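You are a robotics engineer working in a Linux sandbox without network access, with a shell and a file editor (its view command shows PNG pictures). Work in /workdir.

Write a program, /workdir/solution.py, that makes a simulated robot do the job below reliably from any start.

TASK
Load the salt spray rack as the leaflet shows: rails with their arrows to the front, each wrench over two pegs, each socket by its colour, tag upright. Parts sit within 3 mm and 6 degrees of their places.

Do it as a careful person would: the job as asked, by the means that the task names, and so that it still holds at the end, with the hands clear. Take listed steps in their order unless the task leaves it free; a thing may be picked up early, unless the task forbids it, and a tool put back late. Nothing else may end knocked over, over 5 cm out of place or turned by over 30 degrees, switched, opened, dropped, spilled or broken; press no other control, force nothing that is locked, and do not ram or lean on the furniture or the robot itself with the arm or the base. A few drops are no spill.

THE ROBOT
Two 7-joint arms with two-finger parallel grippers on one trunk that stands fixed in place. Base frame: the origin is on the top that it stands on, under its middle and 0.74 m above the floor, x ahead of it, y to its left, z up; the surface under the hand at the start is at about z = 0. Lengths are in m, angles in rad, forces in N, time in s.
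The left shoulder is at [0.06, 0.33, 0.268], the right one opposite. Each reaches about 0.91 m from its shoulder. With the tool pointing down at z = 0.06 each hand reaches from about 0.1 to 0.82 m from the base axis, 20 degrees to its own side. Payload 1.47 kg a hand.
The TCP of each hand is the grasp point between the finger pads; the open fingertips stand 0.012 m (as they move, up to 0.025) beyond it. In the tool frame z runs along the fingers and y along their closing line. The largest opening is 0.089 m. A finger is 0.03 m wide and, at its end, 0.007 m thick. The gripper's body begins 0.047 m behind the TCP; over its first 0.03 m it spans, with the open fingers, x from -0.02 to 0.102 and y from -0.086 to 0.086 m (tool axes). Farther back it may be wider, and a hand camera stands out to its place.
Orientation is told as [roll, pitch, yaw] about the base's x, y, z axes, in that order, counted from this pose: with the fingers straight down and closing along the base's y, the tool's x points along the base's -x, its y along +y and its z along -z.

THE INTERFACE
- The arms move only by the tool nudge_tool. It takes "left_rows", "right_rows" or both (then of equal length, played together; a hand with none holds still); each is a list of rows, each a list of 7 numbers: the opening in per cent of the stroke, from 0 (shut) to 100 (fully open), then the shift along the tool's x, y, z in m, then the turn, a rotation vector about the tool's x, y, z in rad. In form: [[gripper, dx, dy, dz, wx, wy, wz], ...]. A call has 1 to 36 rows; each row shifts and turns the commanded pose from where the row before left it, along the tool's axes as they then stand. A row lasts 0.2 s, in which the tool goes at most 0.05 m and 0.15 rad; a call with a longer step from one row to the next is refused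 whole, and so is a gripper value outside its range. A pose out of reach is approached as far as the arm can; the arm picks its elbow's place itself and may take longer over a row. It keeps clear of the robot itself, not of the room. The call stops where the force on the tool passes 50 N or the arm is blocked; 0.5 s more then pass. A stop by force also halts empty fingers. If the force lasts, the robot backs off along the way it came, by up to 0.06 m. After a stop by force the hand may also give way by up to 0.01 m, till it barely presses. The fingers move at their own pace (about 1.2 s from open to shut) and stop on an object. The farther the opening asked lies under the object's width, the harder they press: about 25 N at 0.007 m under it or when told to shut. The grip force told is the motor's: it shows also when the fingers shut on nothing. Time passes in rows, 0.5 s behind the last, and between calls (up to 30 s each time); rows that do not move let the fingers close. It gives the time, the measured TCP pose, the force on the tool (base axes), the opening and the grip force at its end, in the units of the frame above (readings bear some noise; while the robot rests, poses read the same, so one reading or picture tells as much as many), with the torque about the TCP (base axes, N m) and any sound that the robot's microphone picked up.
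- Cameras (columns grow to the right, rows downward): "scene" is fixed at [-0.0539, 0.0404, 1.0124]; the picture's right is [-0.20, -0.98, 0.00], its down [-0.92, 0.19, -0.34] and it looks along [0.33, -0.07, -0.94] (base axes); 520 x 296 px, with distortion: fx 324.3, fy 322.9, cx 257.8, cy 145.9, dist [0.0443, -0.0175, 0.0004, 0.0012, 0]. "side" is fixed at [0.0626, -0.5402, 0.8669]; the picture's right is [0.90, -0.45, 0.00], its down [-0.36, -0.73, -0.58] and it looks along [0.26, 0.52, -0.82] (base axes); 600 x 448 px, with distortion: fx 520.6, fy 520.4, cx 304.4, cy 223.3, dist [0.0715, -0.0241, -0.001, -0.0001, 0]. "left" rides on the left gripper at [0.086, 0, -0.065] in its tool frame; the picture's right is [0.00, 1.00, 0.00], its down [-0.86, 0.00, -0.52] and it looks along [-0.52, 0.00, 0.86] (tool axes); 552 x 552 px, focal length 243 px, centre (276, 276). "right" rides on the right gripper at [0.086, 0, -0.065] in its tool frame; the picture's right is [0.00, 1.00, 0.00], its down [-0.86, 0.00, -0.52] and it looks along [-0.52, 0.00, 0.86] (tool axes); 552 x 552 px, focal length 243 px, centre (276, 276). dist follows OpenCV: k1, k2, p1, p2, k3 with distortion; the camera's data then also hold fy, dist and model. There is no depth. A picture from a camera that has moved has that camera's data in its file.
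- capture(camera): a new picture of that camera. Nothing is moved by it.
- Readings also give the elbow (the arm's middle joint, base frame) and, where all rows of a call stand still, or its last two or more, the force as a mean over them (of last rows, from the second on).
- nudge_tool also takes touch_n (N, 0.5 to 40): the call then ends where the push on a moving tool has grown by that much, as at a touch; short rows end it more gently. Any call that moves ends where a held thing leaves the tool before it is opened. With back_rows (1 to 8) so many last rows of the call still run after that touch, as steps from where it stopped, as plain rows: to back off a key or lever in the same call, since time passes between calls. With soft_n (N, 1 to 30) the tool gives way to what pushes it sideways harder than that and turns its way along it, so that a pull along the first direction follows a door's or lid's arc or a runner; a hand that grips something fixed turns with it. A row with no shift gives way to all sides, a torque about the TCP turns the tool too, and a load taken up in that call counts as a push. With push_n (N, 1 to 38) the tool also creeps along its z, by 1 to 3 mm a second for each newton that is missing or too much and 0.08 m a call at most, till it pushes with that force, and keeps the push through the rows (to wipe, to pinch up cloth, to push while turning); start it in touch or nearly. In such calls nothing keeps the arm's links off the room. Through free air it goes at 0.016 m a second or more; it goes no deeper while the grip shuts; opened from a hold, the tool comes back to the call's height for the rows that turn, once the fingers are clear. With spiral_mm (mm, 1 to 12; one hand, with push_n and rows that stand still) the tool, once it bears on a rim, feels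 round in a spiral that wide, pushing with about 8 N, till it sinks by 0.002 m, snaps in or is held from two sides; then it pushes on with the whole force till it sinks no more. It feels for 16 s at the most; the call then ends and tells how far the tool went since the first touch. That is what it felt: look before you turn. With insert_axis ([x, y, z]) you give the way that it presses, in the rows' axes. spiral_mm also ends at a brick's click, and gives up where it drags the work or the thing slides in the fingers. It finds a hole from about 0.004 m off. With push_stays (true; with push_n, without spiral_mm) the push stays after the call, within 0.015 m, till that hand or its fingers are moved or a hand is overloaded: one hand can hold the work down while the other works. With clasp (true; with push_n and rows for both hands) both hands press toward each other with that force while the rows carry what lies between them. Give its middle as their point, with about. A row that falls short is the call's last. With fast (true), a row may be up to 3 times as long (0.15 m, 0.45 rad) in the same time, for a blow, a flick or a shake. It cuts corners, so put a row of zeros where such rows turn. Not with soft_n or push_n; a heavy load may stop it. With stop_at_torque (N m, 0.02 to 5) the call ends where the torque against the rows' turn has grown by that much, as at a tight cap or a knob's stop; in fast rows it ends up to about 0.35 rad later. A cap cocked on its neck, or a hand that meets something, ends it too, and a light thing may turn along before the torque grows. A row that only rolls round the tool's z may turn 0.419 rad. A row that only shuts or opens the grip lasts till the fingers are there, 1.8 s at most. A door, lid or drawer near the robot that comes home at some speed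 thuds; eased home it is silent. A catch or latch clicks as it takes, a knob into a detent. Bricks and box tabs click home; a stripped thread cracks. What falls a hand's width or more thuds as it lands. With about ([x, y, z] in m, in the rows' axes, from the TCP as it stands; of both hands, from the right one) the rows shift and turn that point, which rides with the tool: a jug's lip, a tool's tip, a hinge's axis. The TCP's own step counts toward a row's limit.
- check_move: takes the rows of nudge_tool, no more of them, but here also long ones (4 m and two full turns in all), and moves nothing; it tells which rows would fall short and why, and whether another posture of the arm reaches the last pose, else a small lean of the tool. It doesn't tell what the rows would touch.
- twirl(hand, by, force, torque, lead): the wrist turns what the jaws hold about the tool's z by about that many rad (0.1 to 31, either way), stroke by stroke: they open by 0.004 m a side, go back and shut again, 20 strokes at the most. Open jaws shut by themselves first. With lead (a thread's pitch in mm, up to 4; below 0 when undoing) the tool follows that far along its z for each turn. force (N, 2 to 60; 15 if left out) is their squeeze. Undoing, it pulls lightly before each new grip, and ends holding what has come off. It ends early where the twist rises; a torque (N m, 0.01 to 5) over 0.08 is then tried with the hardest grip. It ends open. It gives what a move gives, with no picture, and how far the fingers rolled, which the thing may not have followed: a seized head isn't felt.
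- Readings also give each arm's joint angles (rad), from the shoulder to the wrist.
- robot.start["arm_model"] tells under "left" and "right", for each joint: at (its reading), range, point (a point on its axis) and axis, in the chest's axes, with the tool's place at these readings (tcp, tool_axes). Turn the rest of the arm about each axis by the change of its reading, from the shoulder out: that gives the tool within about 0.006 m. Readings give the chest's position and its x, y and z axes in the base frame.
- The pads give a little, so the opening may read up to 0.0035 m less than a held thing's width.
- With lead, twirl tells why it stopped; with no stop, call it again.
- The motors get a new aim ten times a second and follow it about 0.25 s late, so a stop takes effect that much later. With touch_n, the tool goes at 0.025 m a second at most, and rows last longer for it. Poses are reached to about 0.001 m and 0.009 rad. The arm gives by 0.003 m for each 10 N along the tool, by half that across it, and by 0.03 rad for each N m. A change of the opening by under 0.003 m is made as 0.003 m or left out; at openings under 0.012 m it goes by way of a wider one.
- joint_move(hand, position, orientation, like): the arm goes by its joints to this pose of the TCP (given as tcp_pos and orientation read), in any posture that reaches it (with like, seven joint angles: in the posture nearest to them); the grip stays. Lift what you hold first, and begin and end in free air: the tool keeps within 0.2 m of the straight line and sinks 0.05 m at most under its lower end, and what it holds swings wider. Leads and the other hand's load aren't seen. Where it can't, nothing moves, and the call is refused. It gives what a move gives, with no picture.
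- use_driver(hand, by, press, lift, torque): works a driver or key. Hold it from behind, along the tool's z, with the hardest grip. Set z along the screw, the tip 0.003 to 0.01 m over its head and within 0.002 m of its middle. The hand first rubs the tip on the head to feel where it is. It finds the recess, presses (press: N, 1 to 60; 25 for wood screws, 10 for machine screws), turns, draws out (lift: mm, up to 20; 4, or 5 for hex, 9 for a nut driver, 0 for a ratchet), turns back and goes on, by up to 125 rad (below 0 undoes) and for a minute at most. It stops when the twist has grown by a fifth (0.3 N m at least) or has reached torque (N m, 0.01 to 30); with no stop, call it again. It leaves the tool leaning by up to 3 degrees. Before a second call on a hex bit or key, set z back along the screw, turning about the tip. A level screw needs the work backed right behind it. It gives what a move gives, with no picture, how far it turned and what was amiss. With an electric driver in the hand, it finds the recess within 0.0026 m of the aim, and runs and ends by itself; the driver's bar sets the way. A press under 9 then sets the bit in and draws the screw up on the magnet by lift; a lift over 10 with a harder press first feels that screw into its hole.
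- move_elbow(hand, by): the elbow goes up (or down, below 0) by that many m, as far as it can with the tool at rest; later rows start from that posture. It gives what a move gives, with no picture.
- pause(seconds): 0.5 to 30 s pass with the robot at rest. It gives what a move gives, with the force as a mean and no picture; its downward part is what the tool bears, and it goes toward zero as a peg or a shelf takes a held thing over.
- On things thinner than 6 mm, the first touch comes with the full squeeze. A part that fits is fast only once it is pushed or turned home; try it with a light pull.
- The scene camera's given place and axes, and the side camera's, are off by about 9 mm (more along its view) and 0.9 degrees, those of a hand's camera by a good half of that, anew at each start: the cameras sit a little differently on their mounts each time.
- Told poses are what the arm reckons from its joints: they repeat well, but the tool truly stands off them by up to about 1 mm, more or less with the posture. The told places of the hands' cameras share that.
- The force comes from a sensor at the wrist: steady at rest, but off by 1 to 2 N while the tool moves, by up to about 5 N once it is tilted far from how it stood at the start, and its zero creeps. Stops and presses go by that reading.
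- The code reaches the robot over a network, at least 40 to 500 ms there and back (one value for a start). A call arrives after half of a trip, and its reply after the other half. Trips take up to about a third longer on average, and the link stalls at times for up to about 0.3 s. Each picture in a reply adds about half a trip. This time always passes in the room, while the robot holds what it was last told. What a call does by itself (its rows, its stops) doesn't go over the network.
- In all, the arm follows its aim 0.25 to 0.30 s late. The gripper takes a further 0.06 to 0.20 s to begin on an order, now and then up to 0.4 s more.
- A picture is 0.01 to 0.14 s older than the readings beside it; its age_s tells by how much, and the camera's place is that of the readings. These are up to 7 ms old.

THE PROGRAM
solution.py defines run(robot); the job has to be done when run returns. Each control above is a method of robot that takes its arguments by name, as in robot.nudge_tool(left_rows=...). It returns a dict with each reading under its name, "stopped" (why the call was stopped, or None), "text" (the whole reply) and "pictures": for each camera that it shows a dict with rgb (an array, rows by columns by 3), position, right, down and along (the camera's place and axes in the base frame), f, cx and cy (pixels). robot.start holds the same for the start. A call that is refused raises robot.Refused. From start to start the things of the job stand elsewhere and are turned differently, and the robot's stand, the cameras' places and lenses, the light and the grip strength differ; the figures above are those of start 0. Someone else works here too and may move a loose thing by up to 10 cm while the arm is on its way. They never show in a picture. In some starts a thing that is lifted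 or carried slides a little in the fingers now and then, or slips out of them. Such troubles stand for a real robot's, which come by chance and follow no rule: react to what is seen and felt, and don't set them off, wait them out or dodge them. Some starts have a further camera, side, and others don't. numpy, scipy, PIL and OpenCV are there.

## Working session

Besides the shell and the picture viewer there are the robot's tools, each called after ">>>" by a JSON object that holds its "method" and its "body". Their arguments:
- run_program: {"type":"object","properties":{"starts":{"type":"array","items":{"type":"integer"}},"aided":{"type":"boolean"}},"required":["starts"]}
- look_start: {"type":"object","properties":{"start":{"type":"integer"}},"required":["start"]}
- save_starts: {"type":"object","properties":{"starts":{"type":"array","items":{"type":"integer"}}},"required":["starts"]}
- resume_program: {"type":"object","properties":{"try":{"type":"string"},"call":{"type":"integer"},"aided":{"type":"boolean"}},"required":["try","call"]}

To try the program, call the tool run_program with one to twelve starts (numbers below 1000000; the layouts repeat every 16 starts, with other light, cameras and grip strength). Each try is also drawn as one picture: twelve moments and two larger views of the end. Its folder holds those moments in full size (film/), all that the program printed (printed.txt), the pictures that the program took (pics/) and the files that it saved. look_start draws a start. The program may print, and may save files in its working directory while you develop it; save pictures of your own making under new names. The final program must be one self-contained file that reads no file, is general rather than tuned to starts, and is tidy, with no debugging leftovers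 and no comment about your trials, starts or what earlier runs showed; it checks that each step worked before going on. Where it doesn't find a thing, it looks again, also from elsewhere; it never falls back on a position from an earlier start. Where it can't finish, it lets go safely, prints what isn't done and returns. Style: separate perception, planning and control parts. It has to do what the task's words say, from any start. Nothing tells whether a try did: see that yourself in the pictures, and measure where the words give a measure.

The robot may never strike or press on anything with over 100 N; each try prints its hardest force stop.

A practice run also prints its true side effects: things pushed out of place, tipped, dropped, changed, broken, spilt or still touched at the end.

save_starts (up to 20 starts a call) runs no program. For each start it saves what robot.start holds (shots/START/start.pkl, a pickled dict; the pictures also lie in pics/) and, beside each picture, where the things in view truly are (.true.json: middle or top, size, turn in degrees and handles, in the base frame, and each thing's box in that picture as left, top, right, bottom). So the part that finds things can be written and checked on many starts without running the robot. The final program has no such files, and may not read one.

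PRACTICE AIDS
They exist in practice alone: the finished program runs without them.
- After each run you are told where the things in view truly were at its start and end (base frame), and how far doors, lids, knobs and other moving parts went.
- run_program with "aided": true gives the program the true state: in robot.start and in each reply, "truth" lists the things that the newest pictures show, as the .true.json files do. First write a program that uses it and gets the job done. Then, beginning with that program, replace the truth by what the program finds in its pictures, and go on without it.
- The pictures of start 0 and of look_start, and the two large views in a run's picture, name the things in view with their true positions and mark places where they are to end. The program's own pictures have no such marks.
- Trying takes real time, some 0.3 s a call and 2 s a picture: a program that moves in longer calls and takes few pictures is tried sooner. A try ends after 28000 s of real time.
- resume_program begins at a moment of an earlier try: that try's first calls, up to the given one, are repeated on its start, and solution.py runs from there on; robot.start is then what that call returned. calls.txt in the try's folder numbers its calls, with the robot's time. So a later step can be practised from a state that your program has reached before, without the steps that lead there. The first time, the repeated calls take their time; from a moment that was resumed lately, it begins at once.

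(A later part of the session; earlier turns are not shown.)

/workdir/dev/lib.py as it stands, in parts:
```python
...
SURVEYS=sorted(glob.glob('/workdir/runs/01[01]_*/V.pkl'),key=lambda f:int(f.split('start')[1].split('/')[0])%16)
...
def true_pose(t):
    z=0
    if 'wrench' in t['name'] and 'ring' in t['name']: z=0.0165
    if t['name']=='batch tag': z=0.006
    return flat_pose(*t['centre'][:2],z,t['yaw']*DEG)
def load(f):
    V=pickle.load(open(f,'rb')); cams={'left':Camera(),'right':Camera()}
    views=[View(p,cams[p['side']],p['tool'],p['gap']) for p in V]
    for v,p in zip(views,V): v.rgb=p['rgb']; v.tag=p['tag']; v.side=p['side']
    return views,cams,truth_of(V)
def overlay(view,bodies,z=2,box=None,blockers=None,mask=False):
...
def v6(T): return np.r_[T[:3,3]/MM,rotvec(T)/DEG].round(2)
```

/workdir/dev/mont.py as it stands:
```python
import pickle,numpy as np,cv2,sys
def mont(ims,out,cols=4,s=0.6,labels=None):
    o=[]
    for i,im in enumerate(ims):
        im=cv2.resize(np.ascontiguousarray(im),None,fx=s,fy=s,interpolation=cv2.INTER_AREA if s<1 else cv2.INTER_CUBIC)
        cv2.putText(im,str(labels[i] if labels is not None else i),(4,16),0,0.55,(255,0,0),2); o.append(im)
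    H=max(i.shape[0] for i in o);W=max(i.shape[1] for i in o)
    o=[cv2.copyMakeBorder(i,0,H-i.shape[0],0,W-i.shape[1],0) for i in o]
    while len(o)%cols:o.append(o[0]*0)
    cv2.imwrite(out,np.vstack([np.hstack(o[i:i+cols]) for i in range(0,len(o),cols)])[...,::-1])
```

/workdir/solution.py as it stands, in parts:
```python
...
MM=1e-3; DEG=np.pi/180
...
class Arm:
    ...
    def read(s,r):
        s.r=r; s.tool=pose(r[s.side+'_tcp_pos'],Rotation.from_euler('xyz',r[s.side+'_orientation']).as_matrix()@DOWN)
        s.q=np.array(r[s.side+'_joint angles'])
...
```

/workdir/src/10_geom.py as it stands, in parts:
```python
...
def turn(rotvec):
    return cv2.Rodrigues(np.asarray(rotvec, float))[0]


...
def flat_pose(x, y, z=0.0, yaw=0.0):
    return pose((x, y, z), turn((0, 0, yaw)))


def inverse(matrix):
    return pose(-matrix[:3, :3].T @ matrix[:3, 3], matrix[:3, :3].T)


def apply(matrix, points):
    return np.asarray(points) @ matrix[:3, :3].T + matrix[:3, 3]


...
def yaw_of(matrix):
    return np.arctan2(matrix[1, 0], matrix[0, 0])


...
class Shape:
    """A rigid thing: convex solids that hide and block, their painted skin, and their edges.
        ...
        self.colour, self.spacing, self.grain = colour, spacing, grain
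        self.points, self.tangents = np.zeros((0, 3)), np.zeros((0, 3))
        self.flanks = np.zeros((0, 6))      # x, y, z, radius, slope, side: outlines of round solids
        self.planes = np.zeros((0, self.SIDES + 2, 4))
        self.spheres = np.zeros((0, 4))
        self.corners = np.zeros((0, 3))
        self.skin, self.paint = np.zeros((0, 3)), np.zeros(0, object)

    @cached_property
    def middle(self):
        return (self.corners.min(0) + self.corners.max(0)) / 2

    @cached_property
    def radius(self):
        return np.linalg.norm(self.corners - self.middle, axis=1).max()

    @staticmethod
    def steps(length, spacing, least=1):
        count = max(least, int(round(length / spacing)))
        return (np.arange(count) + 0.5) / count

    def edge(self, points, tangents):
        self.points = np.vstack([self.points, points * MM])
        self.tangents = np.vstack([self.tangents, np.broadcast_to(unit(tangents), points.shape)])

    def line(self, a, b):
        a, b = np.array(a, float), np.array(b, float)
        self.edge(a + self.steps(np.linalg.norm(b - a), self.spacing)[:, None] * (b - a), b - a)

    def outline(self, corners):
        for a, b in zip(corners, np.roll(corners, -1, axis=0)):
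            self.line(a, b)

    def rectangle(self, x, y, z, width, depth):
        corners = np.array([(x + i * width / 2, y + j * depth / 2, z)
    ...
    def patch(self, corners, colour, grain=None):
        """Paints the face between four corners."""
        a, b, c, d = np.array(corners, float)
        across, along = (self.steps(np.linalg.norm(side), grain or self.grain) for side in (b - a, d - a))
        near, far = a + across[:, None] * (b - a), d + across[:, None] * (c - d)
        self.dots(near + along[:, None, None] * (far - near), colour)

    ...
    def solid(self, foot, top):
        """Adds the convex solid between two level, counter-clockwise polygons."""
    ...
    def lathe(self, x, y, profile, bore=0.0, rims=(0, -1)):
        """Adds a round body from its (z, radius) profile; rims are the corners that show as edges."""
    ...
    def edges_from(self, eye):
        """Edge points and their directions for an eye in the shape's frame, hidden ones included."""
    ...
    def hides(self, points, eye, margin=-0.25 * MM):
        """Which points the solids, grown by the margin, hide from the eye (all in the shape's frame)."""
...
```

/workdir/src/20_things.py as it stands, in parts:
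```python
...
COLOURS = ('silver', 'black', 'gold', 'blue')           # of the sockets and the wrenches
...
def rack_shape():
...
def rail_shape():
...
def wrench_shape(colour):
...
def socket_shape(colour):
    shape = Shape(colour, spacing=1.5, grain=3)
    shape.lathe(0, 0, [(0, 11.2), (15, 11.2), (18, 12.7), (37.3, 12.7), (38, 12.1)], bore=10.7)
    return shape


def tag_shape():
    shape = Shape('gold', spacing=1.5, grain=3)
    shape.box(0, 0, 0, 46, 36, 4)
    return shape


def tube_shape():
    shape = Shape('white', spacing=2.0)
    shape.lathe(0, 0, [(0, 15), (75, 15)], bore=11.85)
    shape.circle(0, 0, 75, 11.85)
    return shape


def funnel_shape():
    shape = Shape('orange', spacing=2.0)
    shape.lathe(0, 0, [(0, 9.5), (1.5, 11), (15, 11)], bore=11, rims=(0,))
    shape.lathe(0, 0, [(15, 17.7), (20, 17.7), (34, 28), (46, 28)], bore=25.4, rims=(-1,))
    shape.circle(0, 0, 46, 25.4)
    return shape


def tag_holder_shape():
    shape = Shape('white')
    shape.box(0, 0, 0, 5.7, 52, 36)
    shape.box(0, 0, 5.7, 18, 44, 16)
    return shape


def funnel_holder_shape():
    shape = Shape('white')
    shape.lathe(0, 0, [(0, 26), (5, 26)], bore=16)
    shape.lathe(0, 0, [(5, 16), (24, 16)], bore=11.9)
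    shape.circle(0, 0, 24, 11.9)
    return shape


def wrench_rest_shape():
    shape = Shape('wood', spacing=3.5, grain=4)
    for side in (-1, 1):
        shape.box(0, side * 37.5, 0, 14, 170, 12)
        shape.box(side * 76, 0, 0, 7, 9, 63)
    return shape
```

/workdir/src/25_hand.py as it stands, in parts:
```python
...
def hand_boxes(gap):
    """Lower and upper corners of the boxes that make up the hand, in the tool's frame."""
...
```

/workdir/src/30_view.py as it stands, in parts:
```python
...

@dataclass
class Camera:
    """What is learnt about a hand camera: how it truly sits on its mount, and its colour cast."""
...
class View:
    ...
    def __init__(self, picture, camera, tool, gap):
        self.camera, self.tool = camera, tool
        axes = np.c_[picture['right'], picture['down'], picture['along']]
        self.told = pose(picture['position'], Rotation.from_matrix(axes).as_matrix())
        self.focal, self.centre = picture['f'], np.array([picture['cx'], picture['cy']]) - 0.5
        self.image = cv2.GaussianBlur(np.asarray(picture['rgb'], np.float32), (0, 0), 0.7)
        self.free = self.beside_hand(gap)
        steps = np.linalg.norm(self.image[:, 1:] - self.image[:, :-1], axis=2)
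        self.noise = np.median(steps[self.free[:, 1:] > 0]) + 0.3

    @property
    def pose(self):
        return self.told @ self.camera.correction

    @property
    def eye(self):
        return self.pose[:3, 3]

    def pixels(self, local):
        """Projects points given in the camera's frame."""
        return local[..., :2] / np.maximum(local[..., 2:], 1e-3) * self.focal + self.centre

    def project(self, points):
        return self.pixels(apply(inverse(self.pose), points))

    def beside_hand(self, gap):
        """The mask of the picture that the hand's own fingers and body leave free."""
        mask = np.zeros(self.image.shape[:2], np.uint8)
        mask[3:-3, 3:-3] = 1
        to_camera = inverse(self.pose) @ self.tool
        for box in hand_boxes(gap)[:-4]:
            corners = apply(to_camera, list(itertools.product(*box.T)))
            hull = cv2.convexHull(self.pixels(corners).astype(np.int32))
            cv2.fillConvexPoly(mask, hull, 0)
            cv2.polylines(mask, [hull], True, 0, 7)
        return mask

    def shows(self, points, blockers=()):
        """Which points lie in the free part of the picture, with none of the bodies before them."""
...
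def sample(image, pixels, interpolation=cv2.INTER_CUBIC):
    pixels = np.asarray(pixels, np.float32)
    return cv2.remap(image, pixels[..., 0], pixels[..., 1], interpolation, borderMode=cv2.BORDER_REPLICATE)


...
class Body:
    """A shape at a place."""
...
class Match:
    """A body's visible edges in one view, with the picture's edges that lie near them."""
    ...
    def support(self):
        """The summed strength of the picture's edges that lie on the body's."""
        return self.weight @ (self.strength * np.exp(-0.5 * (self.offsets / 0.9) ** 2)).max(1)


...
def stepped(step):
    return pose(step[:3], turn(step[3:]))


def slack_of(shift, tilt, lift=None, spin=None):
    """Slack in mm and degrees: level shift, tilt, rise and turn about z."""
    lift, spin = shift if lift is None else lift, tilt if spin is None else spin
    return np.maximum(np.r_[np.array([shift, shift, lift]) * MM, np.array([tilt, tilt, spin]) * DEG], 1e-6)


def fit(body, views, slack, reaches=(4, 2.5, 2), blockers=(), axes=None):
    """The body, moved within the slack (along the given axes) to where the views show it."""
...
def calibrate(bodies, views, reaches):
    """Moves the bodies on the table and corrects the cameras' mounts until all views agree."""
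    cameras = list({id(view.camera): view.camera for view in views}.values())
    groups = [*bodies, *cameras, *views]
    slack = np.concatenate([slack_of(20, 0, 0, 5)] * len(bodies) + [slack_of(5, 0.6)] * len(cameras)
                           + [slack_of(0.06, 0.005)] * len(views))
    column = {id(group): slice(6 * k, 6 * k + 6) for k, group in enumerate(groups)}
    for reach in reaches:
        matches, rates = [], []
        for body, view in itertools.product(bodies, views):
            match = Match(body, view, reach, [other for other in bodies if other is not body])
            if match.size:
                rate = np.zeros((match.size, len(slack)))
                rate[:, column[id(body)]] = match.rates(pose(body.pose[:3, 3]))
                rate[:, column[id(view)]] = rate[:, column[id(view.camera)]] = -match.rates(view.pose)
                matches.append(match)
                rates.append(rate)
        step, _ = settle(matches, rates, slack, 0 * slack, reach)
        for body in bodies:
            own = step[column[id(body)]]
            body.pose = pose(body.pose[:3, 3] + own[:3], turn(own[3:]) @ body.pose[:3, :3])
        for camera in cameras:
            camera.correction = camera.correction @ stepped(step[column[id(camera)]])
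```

```bash
cd /workdir; python3 - <<'E'
s=open('src/30_view.py').read()
s=s.replace('''        self.camera, self.tool = camera, tool
''','''        self.camera, self.tool, self.gap = camera, tool, gap
''').replace('''        self.free = self.beside_hand(gap)
''','''        self.mask_hand()
''').replace('''    def beside_hand(self, gap):
        """The mask of the picture that the hand's own fingers and body leave free."""
        mask = np.zeros(self.image.shape[:2], np.uint8)
        mask[3:-3, 3:-3] = 1
''','''    def mask_hand(self):
        """Marks the part of the picture that the hand's own fingers and body leave free."""
        self.free = np.zeros(self.image.shape[:2], np.uint8)
        self.free[3:-3, 3:-3] = 1
''').replace("hand_boxes(gap)[:-4]","hand_boxes(self.gap)[:-4]").replace('''            cv2.fillConvexPoly(mask, hull, 0)
            cv2.polylines(mask, [hull], True, 0, 7)
        return mask
''','''            cv2.fillConvexPoly(self.free, hull, 0)
            cv2.polylines(self.free, [hull], True, 0, 5)
''').replace('''            camera.correction = camera.correction @ stepped(step[column[id(camera)]])
''','''            camera.correction = camera.correction @ stepped(step[column[id(camera)]])
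    for view in views:
        view.mask_hand()
''')
open('src/30_view.py','w').write(s)
E
cd dev; cat >> lib.py <<'E'
def loadcal(f):
    views,cams,T=load(f); c,b=pickle.load(open('/workdir/dev/cal.pkl','rb'))[f]
    for k in cams: cams[k].correction=c[k]
    for v in views: v.mask_hand()
    return views,cams,T,b
E
cat > col.py <<'E'
from lib import *
S={'rack base':rack_shape(),'peg rail':rail_shape(),'batch tag':tag_shape(),'collector tube':tube_shape(),'fog funnel':funnel_shape(),'wrench rest':wrench_rest_shape(),'tag holder':tag_holder_shape(),'funnel holder':funnel_holder_shape()}
for c in COLOURS: S[c+' ring wrench']=wrench_shape(c); S[c+' test socket']=socket_shape(c)
D={};E={}
for f in SURVEYS:
    views,cams,T,bp=loadcal(f); T=[t for t in T if t['name'] in S]
    B=[Body(S[t['name']],true_pose(t)) for t in T]
    for i,t in enumerate(T):
        o=[b for b in B if b is not B[i]]
        B[i]=fit(B[i],views,slack_of(3,0,0,2),(3,2),o); ms=[m for v in views if (m:=Match(B[i],v,2,o)).size]
        E.setdefault(t['name'],[]).append([*v6(inverse(true_pose(t))@B[i].pose)[[0,1,5]],sum(m.support() for m in ms)/sum(m.weight.sum() for m in ms)])
    for v in views:
        g=np.stack(np.meshgrid(np.arange(0.1,0.45,.01),np.arange(-.45,.6,.01),[0]),-1).reshape(-1,3)
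        g=g[v.shows(g,B)]; tb=sample(v.image,v.project(g)[None])[0]; ref=np.median(tb,0)
        D.setdefault('table',[]).append(tb[::5]/ref)
        for t,b in zip(T,B):
            s=b.shape; X=apply(b.pose,s.skin); ok=v.shows(X,[o for o in B if o is not b]); 
            if not ok.any(): continue
            ok[ok]=~s.hides(s.skin[ok],apply(inverse(b.pose),v.eye))
            for c in set(s.paint)-{None}:
                k=ok&(s.paint==c)
                if k.sum(): x=sample(v.image,v.project(X[k])[None])[0]; D.setdefault(t['name']+':'+c,[]).append(x[::max(1,len(x)//40)]/ref)
    if 'start0' in f: mont([overlay(views[i],B,2,(0,0,552,340)) for i in (0,4,9,7)],'/workdir/v/a.png',2,0.7)
for k,e in E.items(): e=np.array(e); print('%-20s'%k,'mean',e.mean(0).round(2),'sd',e.std(0).round(2),'minsup %.2f'%e[:,3].min())
ims=[];lab=[]
for k in sorted(D):
    x=np.log(np.maximum(np.vstack(D[k]),0)+0.05); a=x[:,0]-x[:,2]; b=x[:,1]-(x[:,0]+x[:,2])/2; l=x.mean(1)
    print('%-28s'%k,'a',np.percentile(a,[10,25,50,75,90]).round(2),'b',np.percentile(b,[10,25,50,75,90]).round(2),'l',np.percentile(l,[10,25,50,75,90]).round(2))
pickle.dump(D,open('/tmp/D.pkl','wb'))
E
time python3 col.py
```

```text
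rack base            mean [-0.04  0.01 -0.03  0.73] sd [0.75 0.53 0.3  0.05] minsup 0.61
peg rail             mean [-0.36  0.1  -0.08  0.74] sd [0.69 0.53 0.31 0.05] minsup 0.62
silver ring wrench   mean [ 0.29 -0.02 -0.17  0.64] sd [0.66 0.63 0.36 0.04] minsup 0.56
silver test socket   mean [-0.06  0.05  0.    0.59] sd [0.5  0.44 0.   0.05] minsup 0.48
black ring wrench    mean [ 0.16 -0.1  -0.17  0.68] sd [0.53 0.6  0.33 0.04] minsup 0.62
black test socket    mean [-0.38 -0.04  0.    0.74] sd [0.66 0.67 0.   0.05] minsup 0.64
gold ring wrench     mean [ 0.03 -0.16 -0.15  0.7 ] sd [0.59 0.67 0.32 0.03] minsup 0.64
gold test socket     mean [-0.42 -0.06  0.    0.72] sd [0.57 0.47 0.   0.03] minsup 0.66
blue ring wrench     mean [ 0.02  0.02 -0.13  0.71] sd [0.66 0.56 0.35 0.04] minsup 0.65
blue test socket     mean [-0.24 -0.07  0.    0.72] sd [0.57 0.43 0.   0.04] minsup 0.65
collector tube       mean [ 0.11 -0.18  0.    0.7 ] sd [0.52 0.9  0.   0.05] minsup 0.60
fog funnel           mean [0.34 0.19 0.   0.74] sd [0.59 0.59 0.   0.05] minsup 0.68
batch tag            mean [-0.2  -0.09 -0.79  0.59] sd [0.6  0.44 0.48 0.05] minsup 0.50
wrench rest          mean [ 1.1  -0.06 -0.14  0.55] sd [0.81 0.52 0.31 0.03] minsup 0.50
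funnel holder        mean [-0.42  0.02  0.    0.83] sd [0.8  0.37 0.   0.04] minsup 0.76
tag holder           mean [-0.09  0.24 -0.16  0.73] sd [0.79 0.18 0.37 0.04] minsup 0.68
batch tag:gold               a [-0.01  0.16  0.35  0.61  0.89] b [0.   0.06 0.12 0.22 0.34] l [-0.48 -0.34 -0.19 -0.06  0.05]
black ring wrench:black      a [-0.17 -0.12 -0.03  0.03  0.12] b [-0.05 -0.04 -0.02  0.    0.02] l [-1.6  -1.31 -1.11 -0.84 -0.56]
black test socket:black      a [-0.05 -0.01  0.02  0.05  0.09] b [-0.02 -0.    0.01  0.02  0.03] l [-1.67 -1.39 -0.98 -0.61 -0.39]
blue ring wrench:blue        a [-0.71 -0.65 -0.56 -0.41 -0.26] b [-0.05 -0.04 -0.03 -0.01  0.  ] l [-0.66 -0.43 -0.23 -0.07  0.06]
blue test socket:blue        a [-0.61 -0.51 -0.34 -0.2  -0.12] b [-0.03 -0.02 -0.    0.01  0.02] l [-0.71 -0.58 -0.43 -0.22 -0.04]
collector tube:white         a [-0.12 -0.1  -0.07 -0.04 -0.02] b [-0.01 -0.01 -0.    0.01  0.01] l [-0.36 -0.22 -0.09  0.01  0.09]
fog funnel:orange            a [0.33 0.46 0.67 1.   1.26] b [-0.08 -0.06 -0.05 -0.03  0.03] l [-0.88 -0.71 -0.45 -0.25 -0.14]
funnel holder:white          a [-0.12 -0.11 -0.09 -0.06 -0.03] b [-0.03 -0.03 -0.02 -0.01  0.  ] l [-0.24 -0.09  0.08  0.2   0.3 ]
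gold ring wrench:gold        a [0.29 0.46 0.67 0.87 1.08] b [0.08 0.14 0.22 0.29 0.36] l [-0.75 -0.52 -0.32 -0.14  0.07]
gold test socket:gold        a [0.21 0.31 0.53 0.96 1.28] b [0.04 0.08 0.15 0.3  0.43] l [-0.83 -0.7  -0.5  -0.29 -0.11]
peg rail:red                 a [0.26 0.47 0.72 0.89 1.02] b [-0.51 -0.46 -0.38 -0.27 -0.18] l [-0.68 -0.61 -0.5  -0.32 -0.12]
peg rail:white               a [-0.12 -0.1  -0.06 -0.02  0.  ] b [-0.03 -0.02 -0.01  0.    0.01] l [-0.46 -0.3  -0.05  0.21  0.32]
rack base:black              a [-0.18 -0.16 -0.14 -0.13 -0.11] b [-0.05 -0.04 -0.04 -0.03 -0.02] l [-0.94 -0.85 -0.74 -0.21  0.03]
rack base:blue               a [-0.68 -0.65 -0.62 -0.59 -0.56] b [-0.05 -0.04 -0.04 -0.03 -0.03] l [-0.31 -0.17 -0.06  0.01  0.06]
rack base:gold               a [0.53 0.61 0.69 0.77 0.83] b [0.15 0.18 0.21 0.24 0.26] l [-0.43 -0.24 -0.12 -0.04  0.02]
rack base:slate              a [-0.21 -0.2  -0.18 -0.16 -0.13] b [-0.03 -0.02 -0.02 -0.01 -0.01] l [-0.42 -0.29 -0.2  -0.13 -0.06]
rack base:white              a [-0.16 -0.14 -0.12 -0.09 -0.07] b [-0.03 -0.03 -0.02 -0.01 -0.  ] l [-0.42 -0.29 -0.12  0.14  0.34]
silver ring wrench:silver    a [-0.23 -0.19 -0.14 -0.06  0.01] b [-0.05 -0.03 -0.01  0.    0.01] l [-0.36 -0.23 -0.1   0.07  0.3 ]
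silver test socket:silver    a [-0.12 -0.06  0.01  0.03  0.04] b [-0.02  0.    0.02  0.03  0.03] l [-0.5  -0.38 -0.24 -0.11  0.03]
table                        a [-0.02 -0.01  0.    0.01  0.03] b [-0.01 -0.    0.    0.    0.01] l [-0.18 -0.04  0.05  0.1   0.14]
tag holder:white             a [-0.11 -0.09 -0.07 -0.03  0.02] b [-0.02 -0.02 -0.01 -0.    0.01] l [-0.36 -0.23 -0.1   0.04  0.17]
wrench rest:wood             a [0.11 0.26 0.36 0.43 0.51] b [-0.01 -0.    0.01  0.02  0.05] l [-0.99 -0.73 -0.43 -0.23 -0.12]
real	0m49.465s
user	0m49.293s
sys	0m0.291s
```

View /workdir/v/a.png

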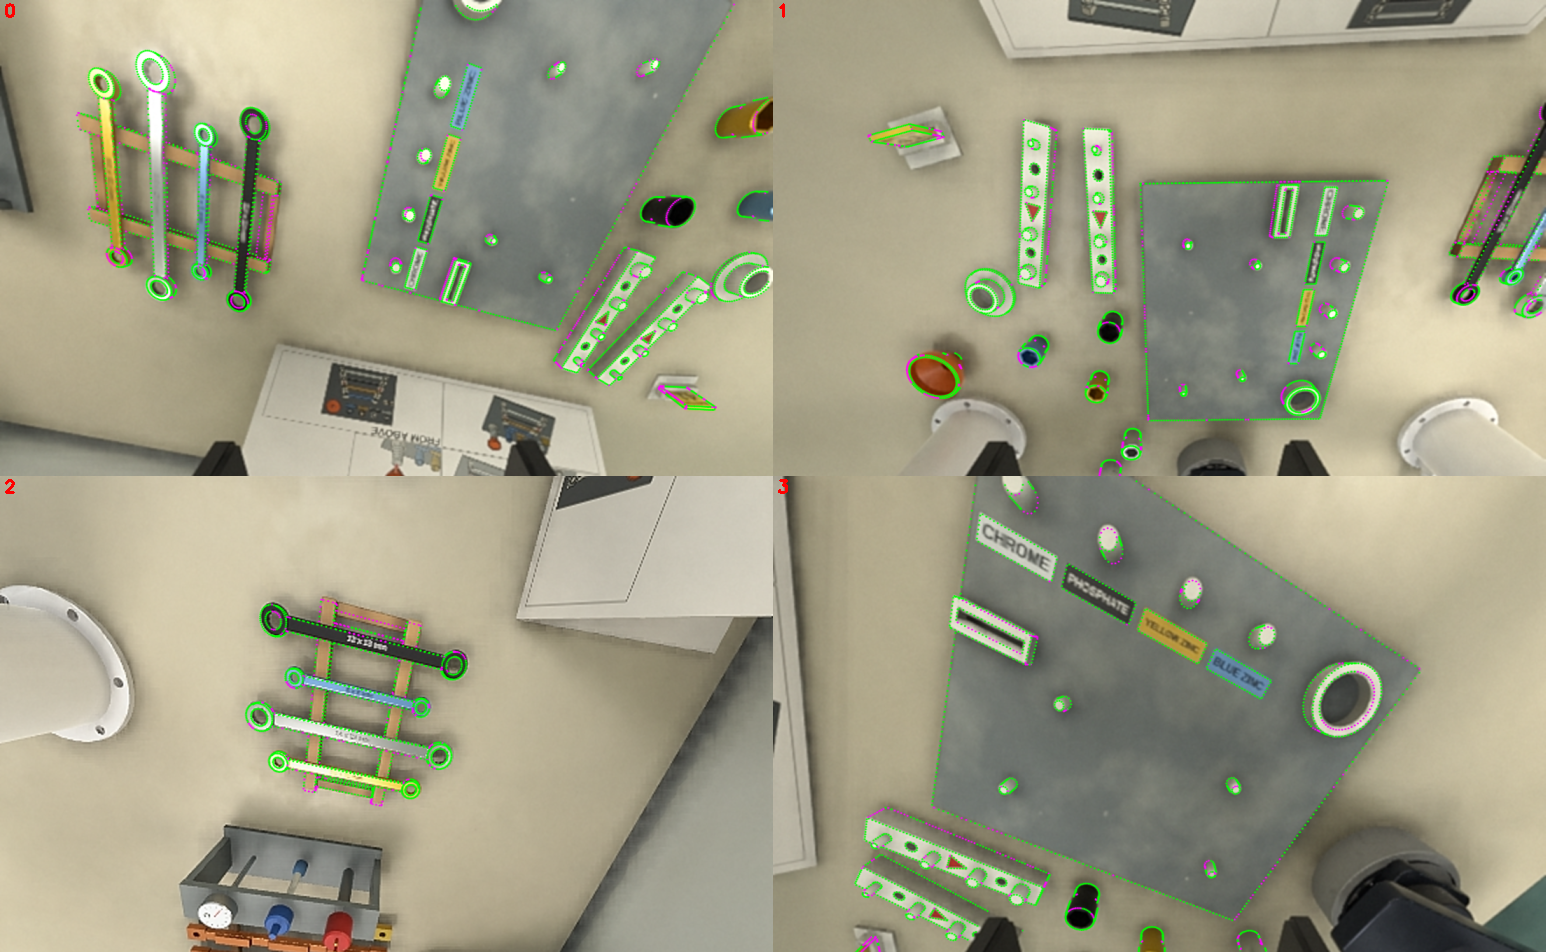

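```bash
cd /workdir; python3 - <<'E'
s=open('src/30_view.py').read()
s=s.replace('''@dataclass
class Camera:''','''# Each paint's ranges of warmth (red over blue), hue (green per warmth) and lightness.
# They are logarithms, counted from the colour of the table.
ANY = (-9, 9)
PAINTS = {'blue': ((-9, -0.27), ANY, ANY), 'gold': ((0.2, 9), (0.14, 0.8), ANY),
          'orange': ((0.33, 9), (-0.25, 0.1), ANY), 'wood': ((0.18, 0.62), (-0.1, 0.14), ANY),
          'red': ((0.25, 9), (-9, -0.28), ANY), 'black': ((-0.27, 0.18), ANY, (-9, -0.68)),
          'white': ((-0.19, -0.035), ANY, (-0.45, 9)), 'slate': ((-0.27, -0.11), ANY, (-0.6, 0.02)),
          'silver': ((-0.27, 0.09), ANY, (-0.65, 9))}


def within(values, low, high, softness):
    margin = np.minimum((values - low) / softness(low), (high - values) / softness(high))
    return np.clip(margin + 0.5, 0, 1)


def tones_of(image):
    """Warmth, greenness and lightness of each pixel."""
    red, green, blue = np.moveaxis(np.log(image + 8), -1, 0)
    return np.stack([red - blue, green - (red + blue) / 2, (red + green + blue) / 3], -1)


@dataclass
class Camera:''')
s=s.replace('''    @property
    def pose(self):
        return self.told''','''        self.paints = {}
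        tones = tones_of(self.image[self.free > 0][::7])
        self.dull = tones[(np.abs(tones[:, 0] - 0.15) < 0.25) & (tones[:, 2] > 4.2)]
        if self.eye[2] > 0.3 and len(self.dull):
            table = np.abs(self.dull[:, 0] - np.percentile(self.dull[:, 0], 72)) < 0.04
            camera.tints.append(np.median(self.dull[table, :2], axis=0))

    @property
    def pose(self):
        return self.told''').replace("+ 0.3\n\n        self.paints","+ 0.3\n        self.paints")
s=s.replace('''    def pixels(self, local):''','''    @cached_property
    def tones(self):
        """The pixels' tones, counted from the table's: it is the warmest of the large dull surfaces."""
        tint = np.median(self.camera.tints, axis=0)
        table = np.abs(self.dull[:, 0] - tint[0]) < 0.04
        lightness = np.median(self.dull[table, 2]) if table.sum() > 500 else np.log(185)
        return tones_of(self.image) - np.float32([*tint, lightness])

    def paint(self, colour):
        """How well each pixel has that paint's colour, from 0 to 1."""
        if colour not in self.paints:
            warmth, green, light = np.moveaxis(self.tones, -1, 0)
            warmths, hues, lights = PAINTS[colour]
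            self.paints[colour] = (within(warmth, *warmths, lambda bound: 0.03 + 0.3 * abs(bound))
                                   * within(green / np.maximum(warmth, 0.25), *hues, lambda bound: 0.1)
                                   * within(light, *lights, lambda bound: 0.15))
        return self.paints[colour]

    def pixels(self, local):''')
open('src/30_view.py','w').write(s)

s=open('src/20_things.py').read()
s=s.replace("shape.box(side * 76, 0, 0, 7, 9, 63)","shape.box(side * 76, 0, 0, 7, 12, 63)")
s+='''

def leaflet_shape():
    shape = Shape('white', spacing=10, grain=8)
    foot, top = ([(-210, y, z), (210, y, z), (210, 193, z), (-210, 193, z)] for y, z in ((0, 2), (186, 264)))
    shape.solid(foot, top)
    face = np.array([foot[0], foot[1], top[1], top[0]], float)
    shape.outline(face)
    shape.outline(face + [(10, 7, 10), (-10, 7, 10), (-10, -28, -40), (10, -28, -40)])
    shape.patch(face, 'white')
    for side in (0, 1):
        shape.patch([foot[side], foot[3 - side], top[3 - side], top[side]], None)
    return shape


@dataclass(eq=False)
class Kind:
    """A sort of thing, with the turn about z after which it looks the same (0 if it is round)."""
    name: str
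    shape: Shape
    period: float
    stand: float = 0.0                  # height of its frame where it is laid out


RACK = Kind('rack', rack_shape(), 2 * np.pi)
RAIL = Kind('rail', rail_shape(), 2 * np.pi)
WRENCH = {colour: Kind(f'{colour} wrench', wrench_shape(colour), np.pi, 16.5 * MM) for colour in COLOURS}
SOCKET = {colour: Kind(f'{colour} socket', socket_shape(colour), 0) for colour in COLOURS}
TAG = Kind('tag', tag_shape(), np.pi, 6 * MM)
TUBE = Kind('tube', tube_shape(), 0)
FUNNEL = Kind('funnel', funnel_shape(), 0)
LEAFLET = Kind('leaflet', leaflet_shape(), 2 * np.pi)
FIXTURES = [Kind('tag holder', tag_holder_shape(), np.pi), Kind('funnel holder', funnel_holder_shape(), 0),
            Kind('wrench rest', wrench_rest_shape(), np.pi)]
'''
open('src/20_things.py','w').write(s)
E
cat > src/35_search.py <<'E'


# ======================================================================================
# Perception 2: searching the table for a thing
# ======================================================================================

class Mosaic:
    """The views laid over each other on a level grid. At a thing's own heights they agree on it."""

    def __init__(self, views, area, cell):
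        self.views, self.cell = views, cell
        self.origin = np.array(area[0], float)
        self.size = tuple(int(count) for count in (np.array(area[1]) - self.origin) / cell + 1)
        self.images = [cv2.GaussianBlur(view.image, (0, 0), 0.3 * cell * view.focal / view.eye[2])
                       for view in views]
        self.layers = {}

    def laid(self, view, image, height):
        corner = np.c_[(self.cell, 0, 0), (0, self.cell, 0), (*self.origin, height) - view.eye]
        lens = np.array([[view.focal, 0, view.centre[0]], [0, view.focal, view.centre[1]], [0, 0, 1]])
        return cv2.warpPerspective(image, lens @ view.pose[:3, :3].T @ corner, self.size,
                                   flags=cv2.INTER_LINEAR | cv2.WARP_INVERSE_MAP)

    def shares(self, height):
        """Each view's share in each cell: near views count most."""
        if (height, 'shares') not in self.layers:
            x, y = (self.origin[k] + self.cell * np.arange(self.size[k], dtype=np.float32) for k in (0, 1))
            weights = []
            for view in self.views:
                seen = cv2.erode(self.laid(view, view.free, height), None) * (view.eye[2] > height + 0.03)
                reach = (x - view.eye[0]) ** 2 + (y[:, None] - view.eye[1]) ** 2 + (height - view.eye[2]) ** 2
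                weights.append((seen / reach).astype(np.float32))
            self.layers[height, 'shares'] = np.array(weights) / (sum(weights) + 1.5)
        return self.layers[height, 'shares']

    def layer(self, height, colour=None):
        """A paint's colour at that height or, with none, the edges as doubled-angle vectors."""
        if (height, colour) not in self.layers:
            total = 0
            for view, image, share in zip(self.views, self.images, self.shares(height)):
                if colour:
                    total += share * self.laid(view, view.paint(colour), height)
                    continue
                flat = self.laid(view, image, height)
                dx, dy = (cv2.Sobel(flat, -1, *order, scale=1 / 8) for order in ((1, 0), (0, 1)))
                xx, yy, xy = (np.einsum('ijk,ijk->ij', *pair) for pair in ((dx, dx), (dy, dy), (dx, dy)))
                total += share / (xx + yy + 120) * np.array([xx - yy, 2 * xy])
            self.layers[height, colour] = total
        return self.layers[height, colour]

    def template(self, shape, rest):
        """What shows of a resting shape from above: (point, layer, weight, edge's angle) for each mark."""
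        eye = apply(inverse(rest), (0, 0, 50))
        points, tangents, real = shape.edges_from(eye)
        real &= ~shape.hides(points, eye) & (np.abs(tangents @ rest[2, :3]) < 0.9)
        groups = [(None, points[real], tangents[real] @ rest[:3, :3].T, 90)]
        colours = sorted(set(shape.paint) - {None})
        groups += [(colour, shape.skin[shape.paint == colour], None, 40 // len(colours)) for colour in colours]
        marks, step = [], 1.5 * self.cell
        for colour, points, tangents, count in groups:
            chosen = np.random.default_rng(0).permutation(len(points))[:count]
            for k, point in zip(chosen, apply(rest, points[chosen])):
                layer = self.layer(step * round(point[2] / step), colour)
                weight = (0.4 / len(colours) if colour else 1) / len(chosen)
                marks.append((point, layer, weight, None if colour else np.arctan2(*tangents[k, 1::-1])))
        return marks

    def places(self, shape, rest, yaws, count):
        """The most likely poses of a shape that rests in the given way, turned by one of the yaws."""
        marks = self.template(shape, rest)
        width, height = self.size
        best, best_yaw = np.full((height, width), -1, np.float32), np.zeros((height, width))
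        pad = int(max(np.linalg.norm(mark[0][:2]) for mark in marks) / self.cell) + 2
        for yaw in yaws:
            total, spin = np.zeros((height + 2 * pad, width + 2 * pad), np.float32), turn((0, 0, yaw))
            for point, layer, weight, angle in marks:
                column, row = pad - np.rint((spin @ point)[:2] / self.cell).astype(int)
                window = total[row:row + height, column:column + width]
                if angle is None:
                    cv2.scaleAdd(layer, weight, window, window)
                else:
                    cv2.scaleAdd(layer[0], -weight * np.cos(2 * (angle + yaw)), window, window)
                    cv2.scaleAdd(layer[1], -weight * np.sin(2 * (angle + yaw)), window, window)
            score = total[pad:-pad, pad:-pad]
            best_yaw[score > best] = yaw
            np.maximum(best, score, out=best)
        rows, columns = np.nonzero(best == cv2.dilate(best, np.ones((9, 9))))
        order = np.argsort(-best[rows, columns])[:count]
        return [(best[row, column], flat_pose(*self.origin + self.cell * np.array([column, row]), 0,
                                              best_yaw[row, column]) @ rest)
                for row, column in zip(rows[order], columns[order])]


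def likeness(body, views, blockers=()):
    """How well the views show the body's edges and its colours, each from 0 to 1."""
    shape, edges, colours = body.shape, np.array([0, 8.0]), {}
    step = max(1, len(shape.skin) // 400)
    skin, paint = shape.skin[::step], shape.paint[::step]
    for view in views:
        match = Match(body, view, 2, blockers)
        if not match.size:
            continue
        edges += match.support(), match.weight.sum()
        shown = view.shows(apply(body.pose, skin), blockers)
        shown[shown] = ~shape.hides(skin[shown], apply(inverse(body.pose), view.eye))
        for colour in set(paint[shown]) - {None}:
            pixels = view.project(apply(body.pose, skin[shown & (paint == colour)]))
            colours.setdefault(colour, []).extend(sample(view.paint(colour), [pixels], cv2.INTER_LINEAR)[0])
    return edges[0] / edges[1], np.mean([np.mean(values) for values in colours.values()] or [0])


def yaws_of(shape, period, cell):
    """Yaws so close together that no point of the shape moves by over two cells between them."""
    reach = np.linalg.norm(shape.corners[:, :2], axis=1).max()
    return np.linspace(0, period, int(period * reach / (2 * cell)) + 1, endpoint=False)
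E
cat > dev/det.py <<'E'
from lib import *
K={'peg rail':RAIL,'batch tag':TAG,'collector tube':TUBE,'fog funnel':FUNNEL,'wrench rest':FIXTURES[2],'tag holder':FIXTURES[0],'funnel holder':FIXTURES[1]}
for c in COLOURS: K[c+' ring wrench']=WRENCH[c]; K[c+' test socket']=SOCKET[c]
for f in [SURVEYS[int(a)] for a in sys.argv[1:]]:
    views,cams,T,bp=loadcal(f); t0=time.time(); print(f)
    M=Mosaic(views,((-0.1,-0.6),(0.7,0.65)),0.0025); rack=Body(RACK.shape,bp)
    for n,k in K.items():
        t=time.time(); pl=M.places(k.shape,flat_pose(0,0,k.stand),yaws_of(k.shape,k.period,M.cell),4); t1=time.time(); s=''
        for sc,p in pl:
            b=fit(Body(k.shape,p),views,slack_of(4,0,0,4),(4,2.5)); e,c=likeness(b,views)
            d=min([np.linalg.norm(b.pose[:2,3]-t['centre'][:2]) for t in T if t['name']==n]+[9])
            s+=' | %s %.2f e%.2f c%.2f'%('*' if d<0.003 else '?' if d==9 else ' ',sc,e,c)
        print('%-19s %.1f %.1f'%(n,t1-t,time.time()-t1),s)
    print(time.time()-t0)
E
cd dev; python3 det.py 0 13
```

```text
/workdir/runs/010_start0/V.pkl
peg rail            3.3 0.6  | * 0.90 e0.69 c0.81 | * 0.87 e0.72 c0.77 |   0.54 e0.40 c0.28 |   0.48 e0.43 c0.26
batch tag           1.4 0.3  | * 0.78 e0.52 c0.66 |   0.61 e0.27 c0.70 |   0.58 e0.20 c0.19 |   0.56 e0.42 c0.01
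collector tube      0.7 0.2  | * 0.69 e0.56 c0.74 |   0.58 e0.23 c0.94 |   0.51 e0.25 c0.81 |   0.48 e0.20 c1.00
fog funnel          0.7 0.3  | * 1.12 e0.68 c0.89 |   0.43 e0.24 c0.00 |   0.30 e0.30 c0.06 |   0.29 e0.25 c0.00
wrench rest         1.4 0.4  |   0.41 e0.46 c0.52 |   0.31 e0.30 c0.18 |   0.31 e0.34 c0.06 |   0.30 e0.32 c0.16
tag holder          0.5 0.3  | ? 0.68 e0.27 c0.80 | ? 0.66 e0.32 c0.63 | ? 0.63 e0.22 c0.83 | ? 0.55 e0.30 c0.84
funnel holder       0.2 0.3  | * 0.98 e0.81 c0.90 |   0.69 e0.30 c0.50 |   0.56 e0.20 c0.77 |   0.53 e0.19 c0.78
silver ring wrench  1.6 0.4  | * 0.89 e0.62 c0.95 |   0.69 e0.26 c0.99 |   0.66 e0.23 c1.00 |   0.65 e0.20 c0.99
silver test socket  0.2 0.2  |   0.97 e0.29 c0.79 | * 0.89 e0.57 c0.97 |   0.84 e0.69 c0.36 |   0.81 e0.69 c0.27
black ring wrench   1.2 0.2  | * 0.86 e0.65 c0.74 |   0.50 e0.32 c0.58 |   0.48 e0.31 c0.55 |   0.46 e0.46 c0.01
black test socket   0.2 0.3  | * 1.01 e0.69 c0.71 |   0.83 e0.25 c0.18 |   0.73 e0.69 c0.02 |   0.70 e0.69 c0.00
gold ring wrench    0.9 0.3  | * 0.85 e0.67 c0.75 |   0.52 e0.35 c0.58 |   0.45 e0.51 c0.00 |   0.45 e0.29 c0.22
gold test socket    0.1 0.3  | * 1.00 e0.69 c0.87 |   0.73 e0.69 c0.00 |   0.72 e0.69 c0.00 |   0.71 e0.29 c0.00
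blue ring wrench    0.8 0.3  | * 0.79 e0.67 c0.83 |   0.54 e0.30 c0.30 |   0.46 e0.25 c0.30 |   0.45 e0.42 c0.00
blue test socket    0.3 0.3  | * 0.99 e0.69 c0.62 |   0.72 e0.69 c0.00 |   0.71 e0.29 c0.00 |   0.70 e0.69 c0.00
18.105180025100708
/workdir/runs/010_start13/V.pkl
peg rail            2.8 0.4  | * 0.92 e0.75 c0.77 | * 0.88 e0.77 c0.79 |   0.52 e0.42 c0.20 |   0.51 e0.44 c0.23
batch tag           1.2 0.2  | * 0.83 e0.58 c0.69 |   0.67 e0.29 c0.74 |   0.56 e0.24 c0.27 |   0.56 e0.19 c0.41
collector tube      0.8 0.2  | * 0.73 e0.74 c0.67 |   0.53 e0.16 c1.00 |   0.51 e0.17 c0.99 |   0.51 e0.16 c0.96
fog funnel          0.6 0.2  | * 1.17 e0.80 c0.79 |   0.38 e0.23 c0.00 |   0.24 e0.27 c0.00 |   0.23 e0.29 c0.00
wrench rest         1.5 0.3  |   0.36 e0.47 c0.52 |   0.32 e0.29 c0.31 |   0.30 e0.32 c0.14 |   0.30 e0.27 c0.17
tag holder          0.5 0.4  | ? 0.64 e0.29 c0.77 | ? 0.62 e0.37 c0.56 | ? 0.61 e0.66 c0.63 | ? 0.60 e0.37 c0.74
funnel holder       0.2 0.2  | ? 0.76 e0.77 c0.69 | ? 0.63 e0.33 c0.47 | ? 0.52 e0.16 c0.96 | ? 0.52 e0.16 c0.96
silver ring wrench  1.1 0.2  | * 0.84 e0.66 c0.96 |   0.67 e0.31 c0.86 |   0.67 e0.23 c0.98 |   0.66 e0.22 c0.99
silver test socket  0.2 0.1  | * 1.02 e0.63 c0.96 |   0.88 e0.30 c0.71 |   0.85 e0.73 c0.26 |   0.83 e0.76 c0.21
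black ring wrench   0.9 0.3  | * 0.85 e0.71 c0.82 |   0.49 e0.33 c0.64 |   0.46 e0.50 c0.01 |   0.44 e0.35 c0.60
black test socket   0.2 0.2  | * 1.02 e0.76 c0.77 |   0.81 e0.30 c0.26 |   0.75 e0.73 c0.03 |   0.71 e0.63 c0.02
gold ring wrench    0.8 0.2  | * 0.81 e0.72 c0.86 |   0.51 e0.31 c0.67 |   0.46 e0.52 c0.00 |   0.45 e0.33 c0.25
gold test socket    0.1 0.3  | * 0.97 e0.72 c0.85 |   0.74 e0.73 c0.00 |   0.73 e0.76 c0.00 |   0.68 e0.63 c0.00
blue ring wrench    0.6 0.1  | * 0.85 e0.73 c0.91 |   0.54 e0.33 c0.28 |   0.53 e0.35 c0.68 |   0.46 e0.53 c0.00
blue test socket    0.2 0.1  | * 1.01 e0.73 c0.70 |   0.73 e0.76 c0.00 |   0.69 e0.72 c0.00 |   0.69 e0.63 c0.01
15.402921438217163
```

```bash
cd /workdir/dev; cat > /tmp/a.py <<'E'
import sys; sys.path.insert(0,'/workdir/dev')
from lib import *
s=Shape('black',spacing=4)
s.lathe(0,0,[(0,50),(68,50)]); s.box(-10,0,68,112,140,56)
s.lathe(-60,0,[(112,25),(400,25)])
views,cams,T,bp=loadcal(SURVEYS[0]); b=Body(s,pose())
c=Shape('white',spacing=4); c.lathe(60,330,[(0,63),(8,63)]); c.lathe(60,330,[(8,50),(200,50)]); c=Body(c,pose())
ims=[overlay(views[i],[b,c],1) for i in (3,5,7,12)]
views,cams,T,bp=loadcal(SURVEYS[10]); ims+=[overlay(views[i],[b,c],1) for i in (5,12)]
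mont(ims,'/workdir/v/a.png',3,0.9)
o=[]
for k in (0,4,8,12):
  views,cams,T,bp=loadcal(SURVEYS[k]); t=true_pose([t for t in T if t['name']=='batch tag'][0]); print(yaw_of(t)/DEG)
  for v in views[:6]:
    u=v.project(apply(t,[[0,0,0.023]]))[0].astype(int); im=cv2.copyMakeBorder(v.rgb,300,300,300,300,0)
    u=np.clip(u,-200,700); o.append(im[u[1]+265:u[1]+335,u[0]+265:u[0]+335]); print(apply(inverse(t),v.eye).round(2),end='')
  print()
mont(o,'/workdir/v/b.png',6,2.2)
E
python3 /tmp/a.py
```

```text
-77.0
[ 0.39 -0.22  0.38][ 0.17 -0.09  0.38][ 0.05 -0.04  0.38][-0.11  0.03  0.38][ 0.2  -0.08  0.38][ 0.2  -0.25  0.38]
-60.99999999999999
[ 0.22 -0.37  0.36][ 0.05 -0.18  0.36][-0.06 -0.09  0.36][-0.19  0.01  0.36][ 0.07 -0.18  0.36][ 0.03 -0.34  0.36]
-112.0
[ 0.47 -0.01  0.37][ 0.22 -0.02  0.37][ 0.09 -0.05  0.37][-0.07 -0.09  0.37][ 0.24 -0.    0.37][ 0.34 -0.14  0.37]
-92.0
[ 0.47 -0.11  0.37][ 0.23 -0.04  0.37][ 0.1  -0.02  0.37][-0.06  0.    0.37][ 0.26 -0.02  0.37][ 0.31 -0.19  0.37]
```

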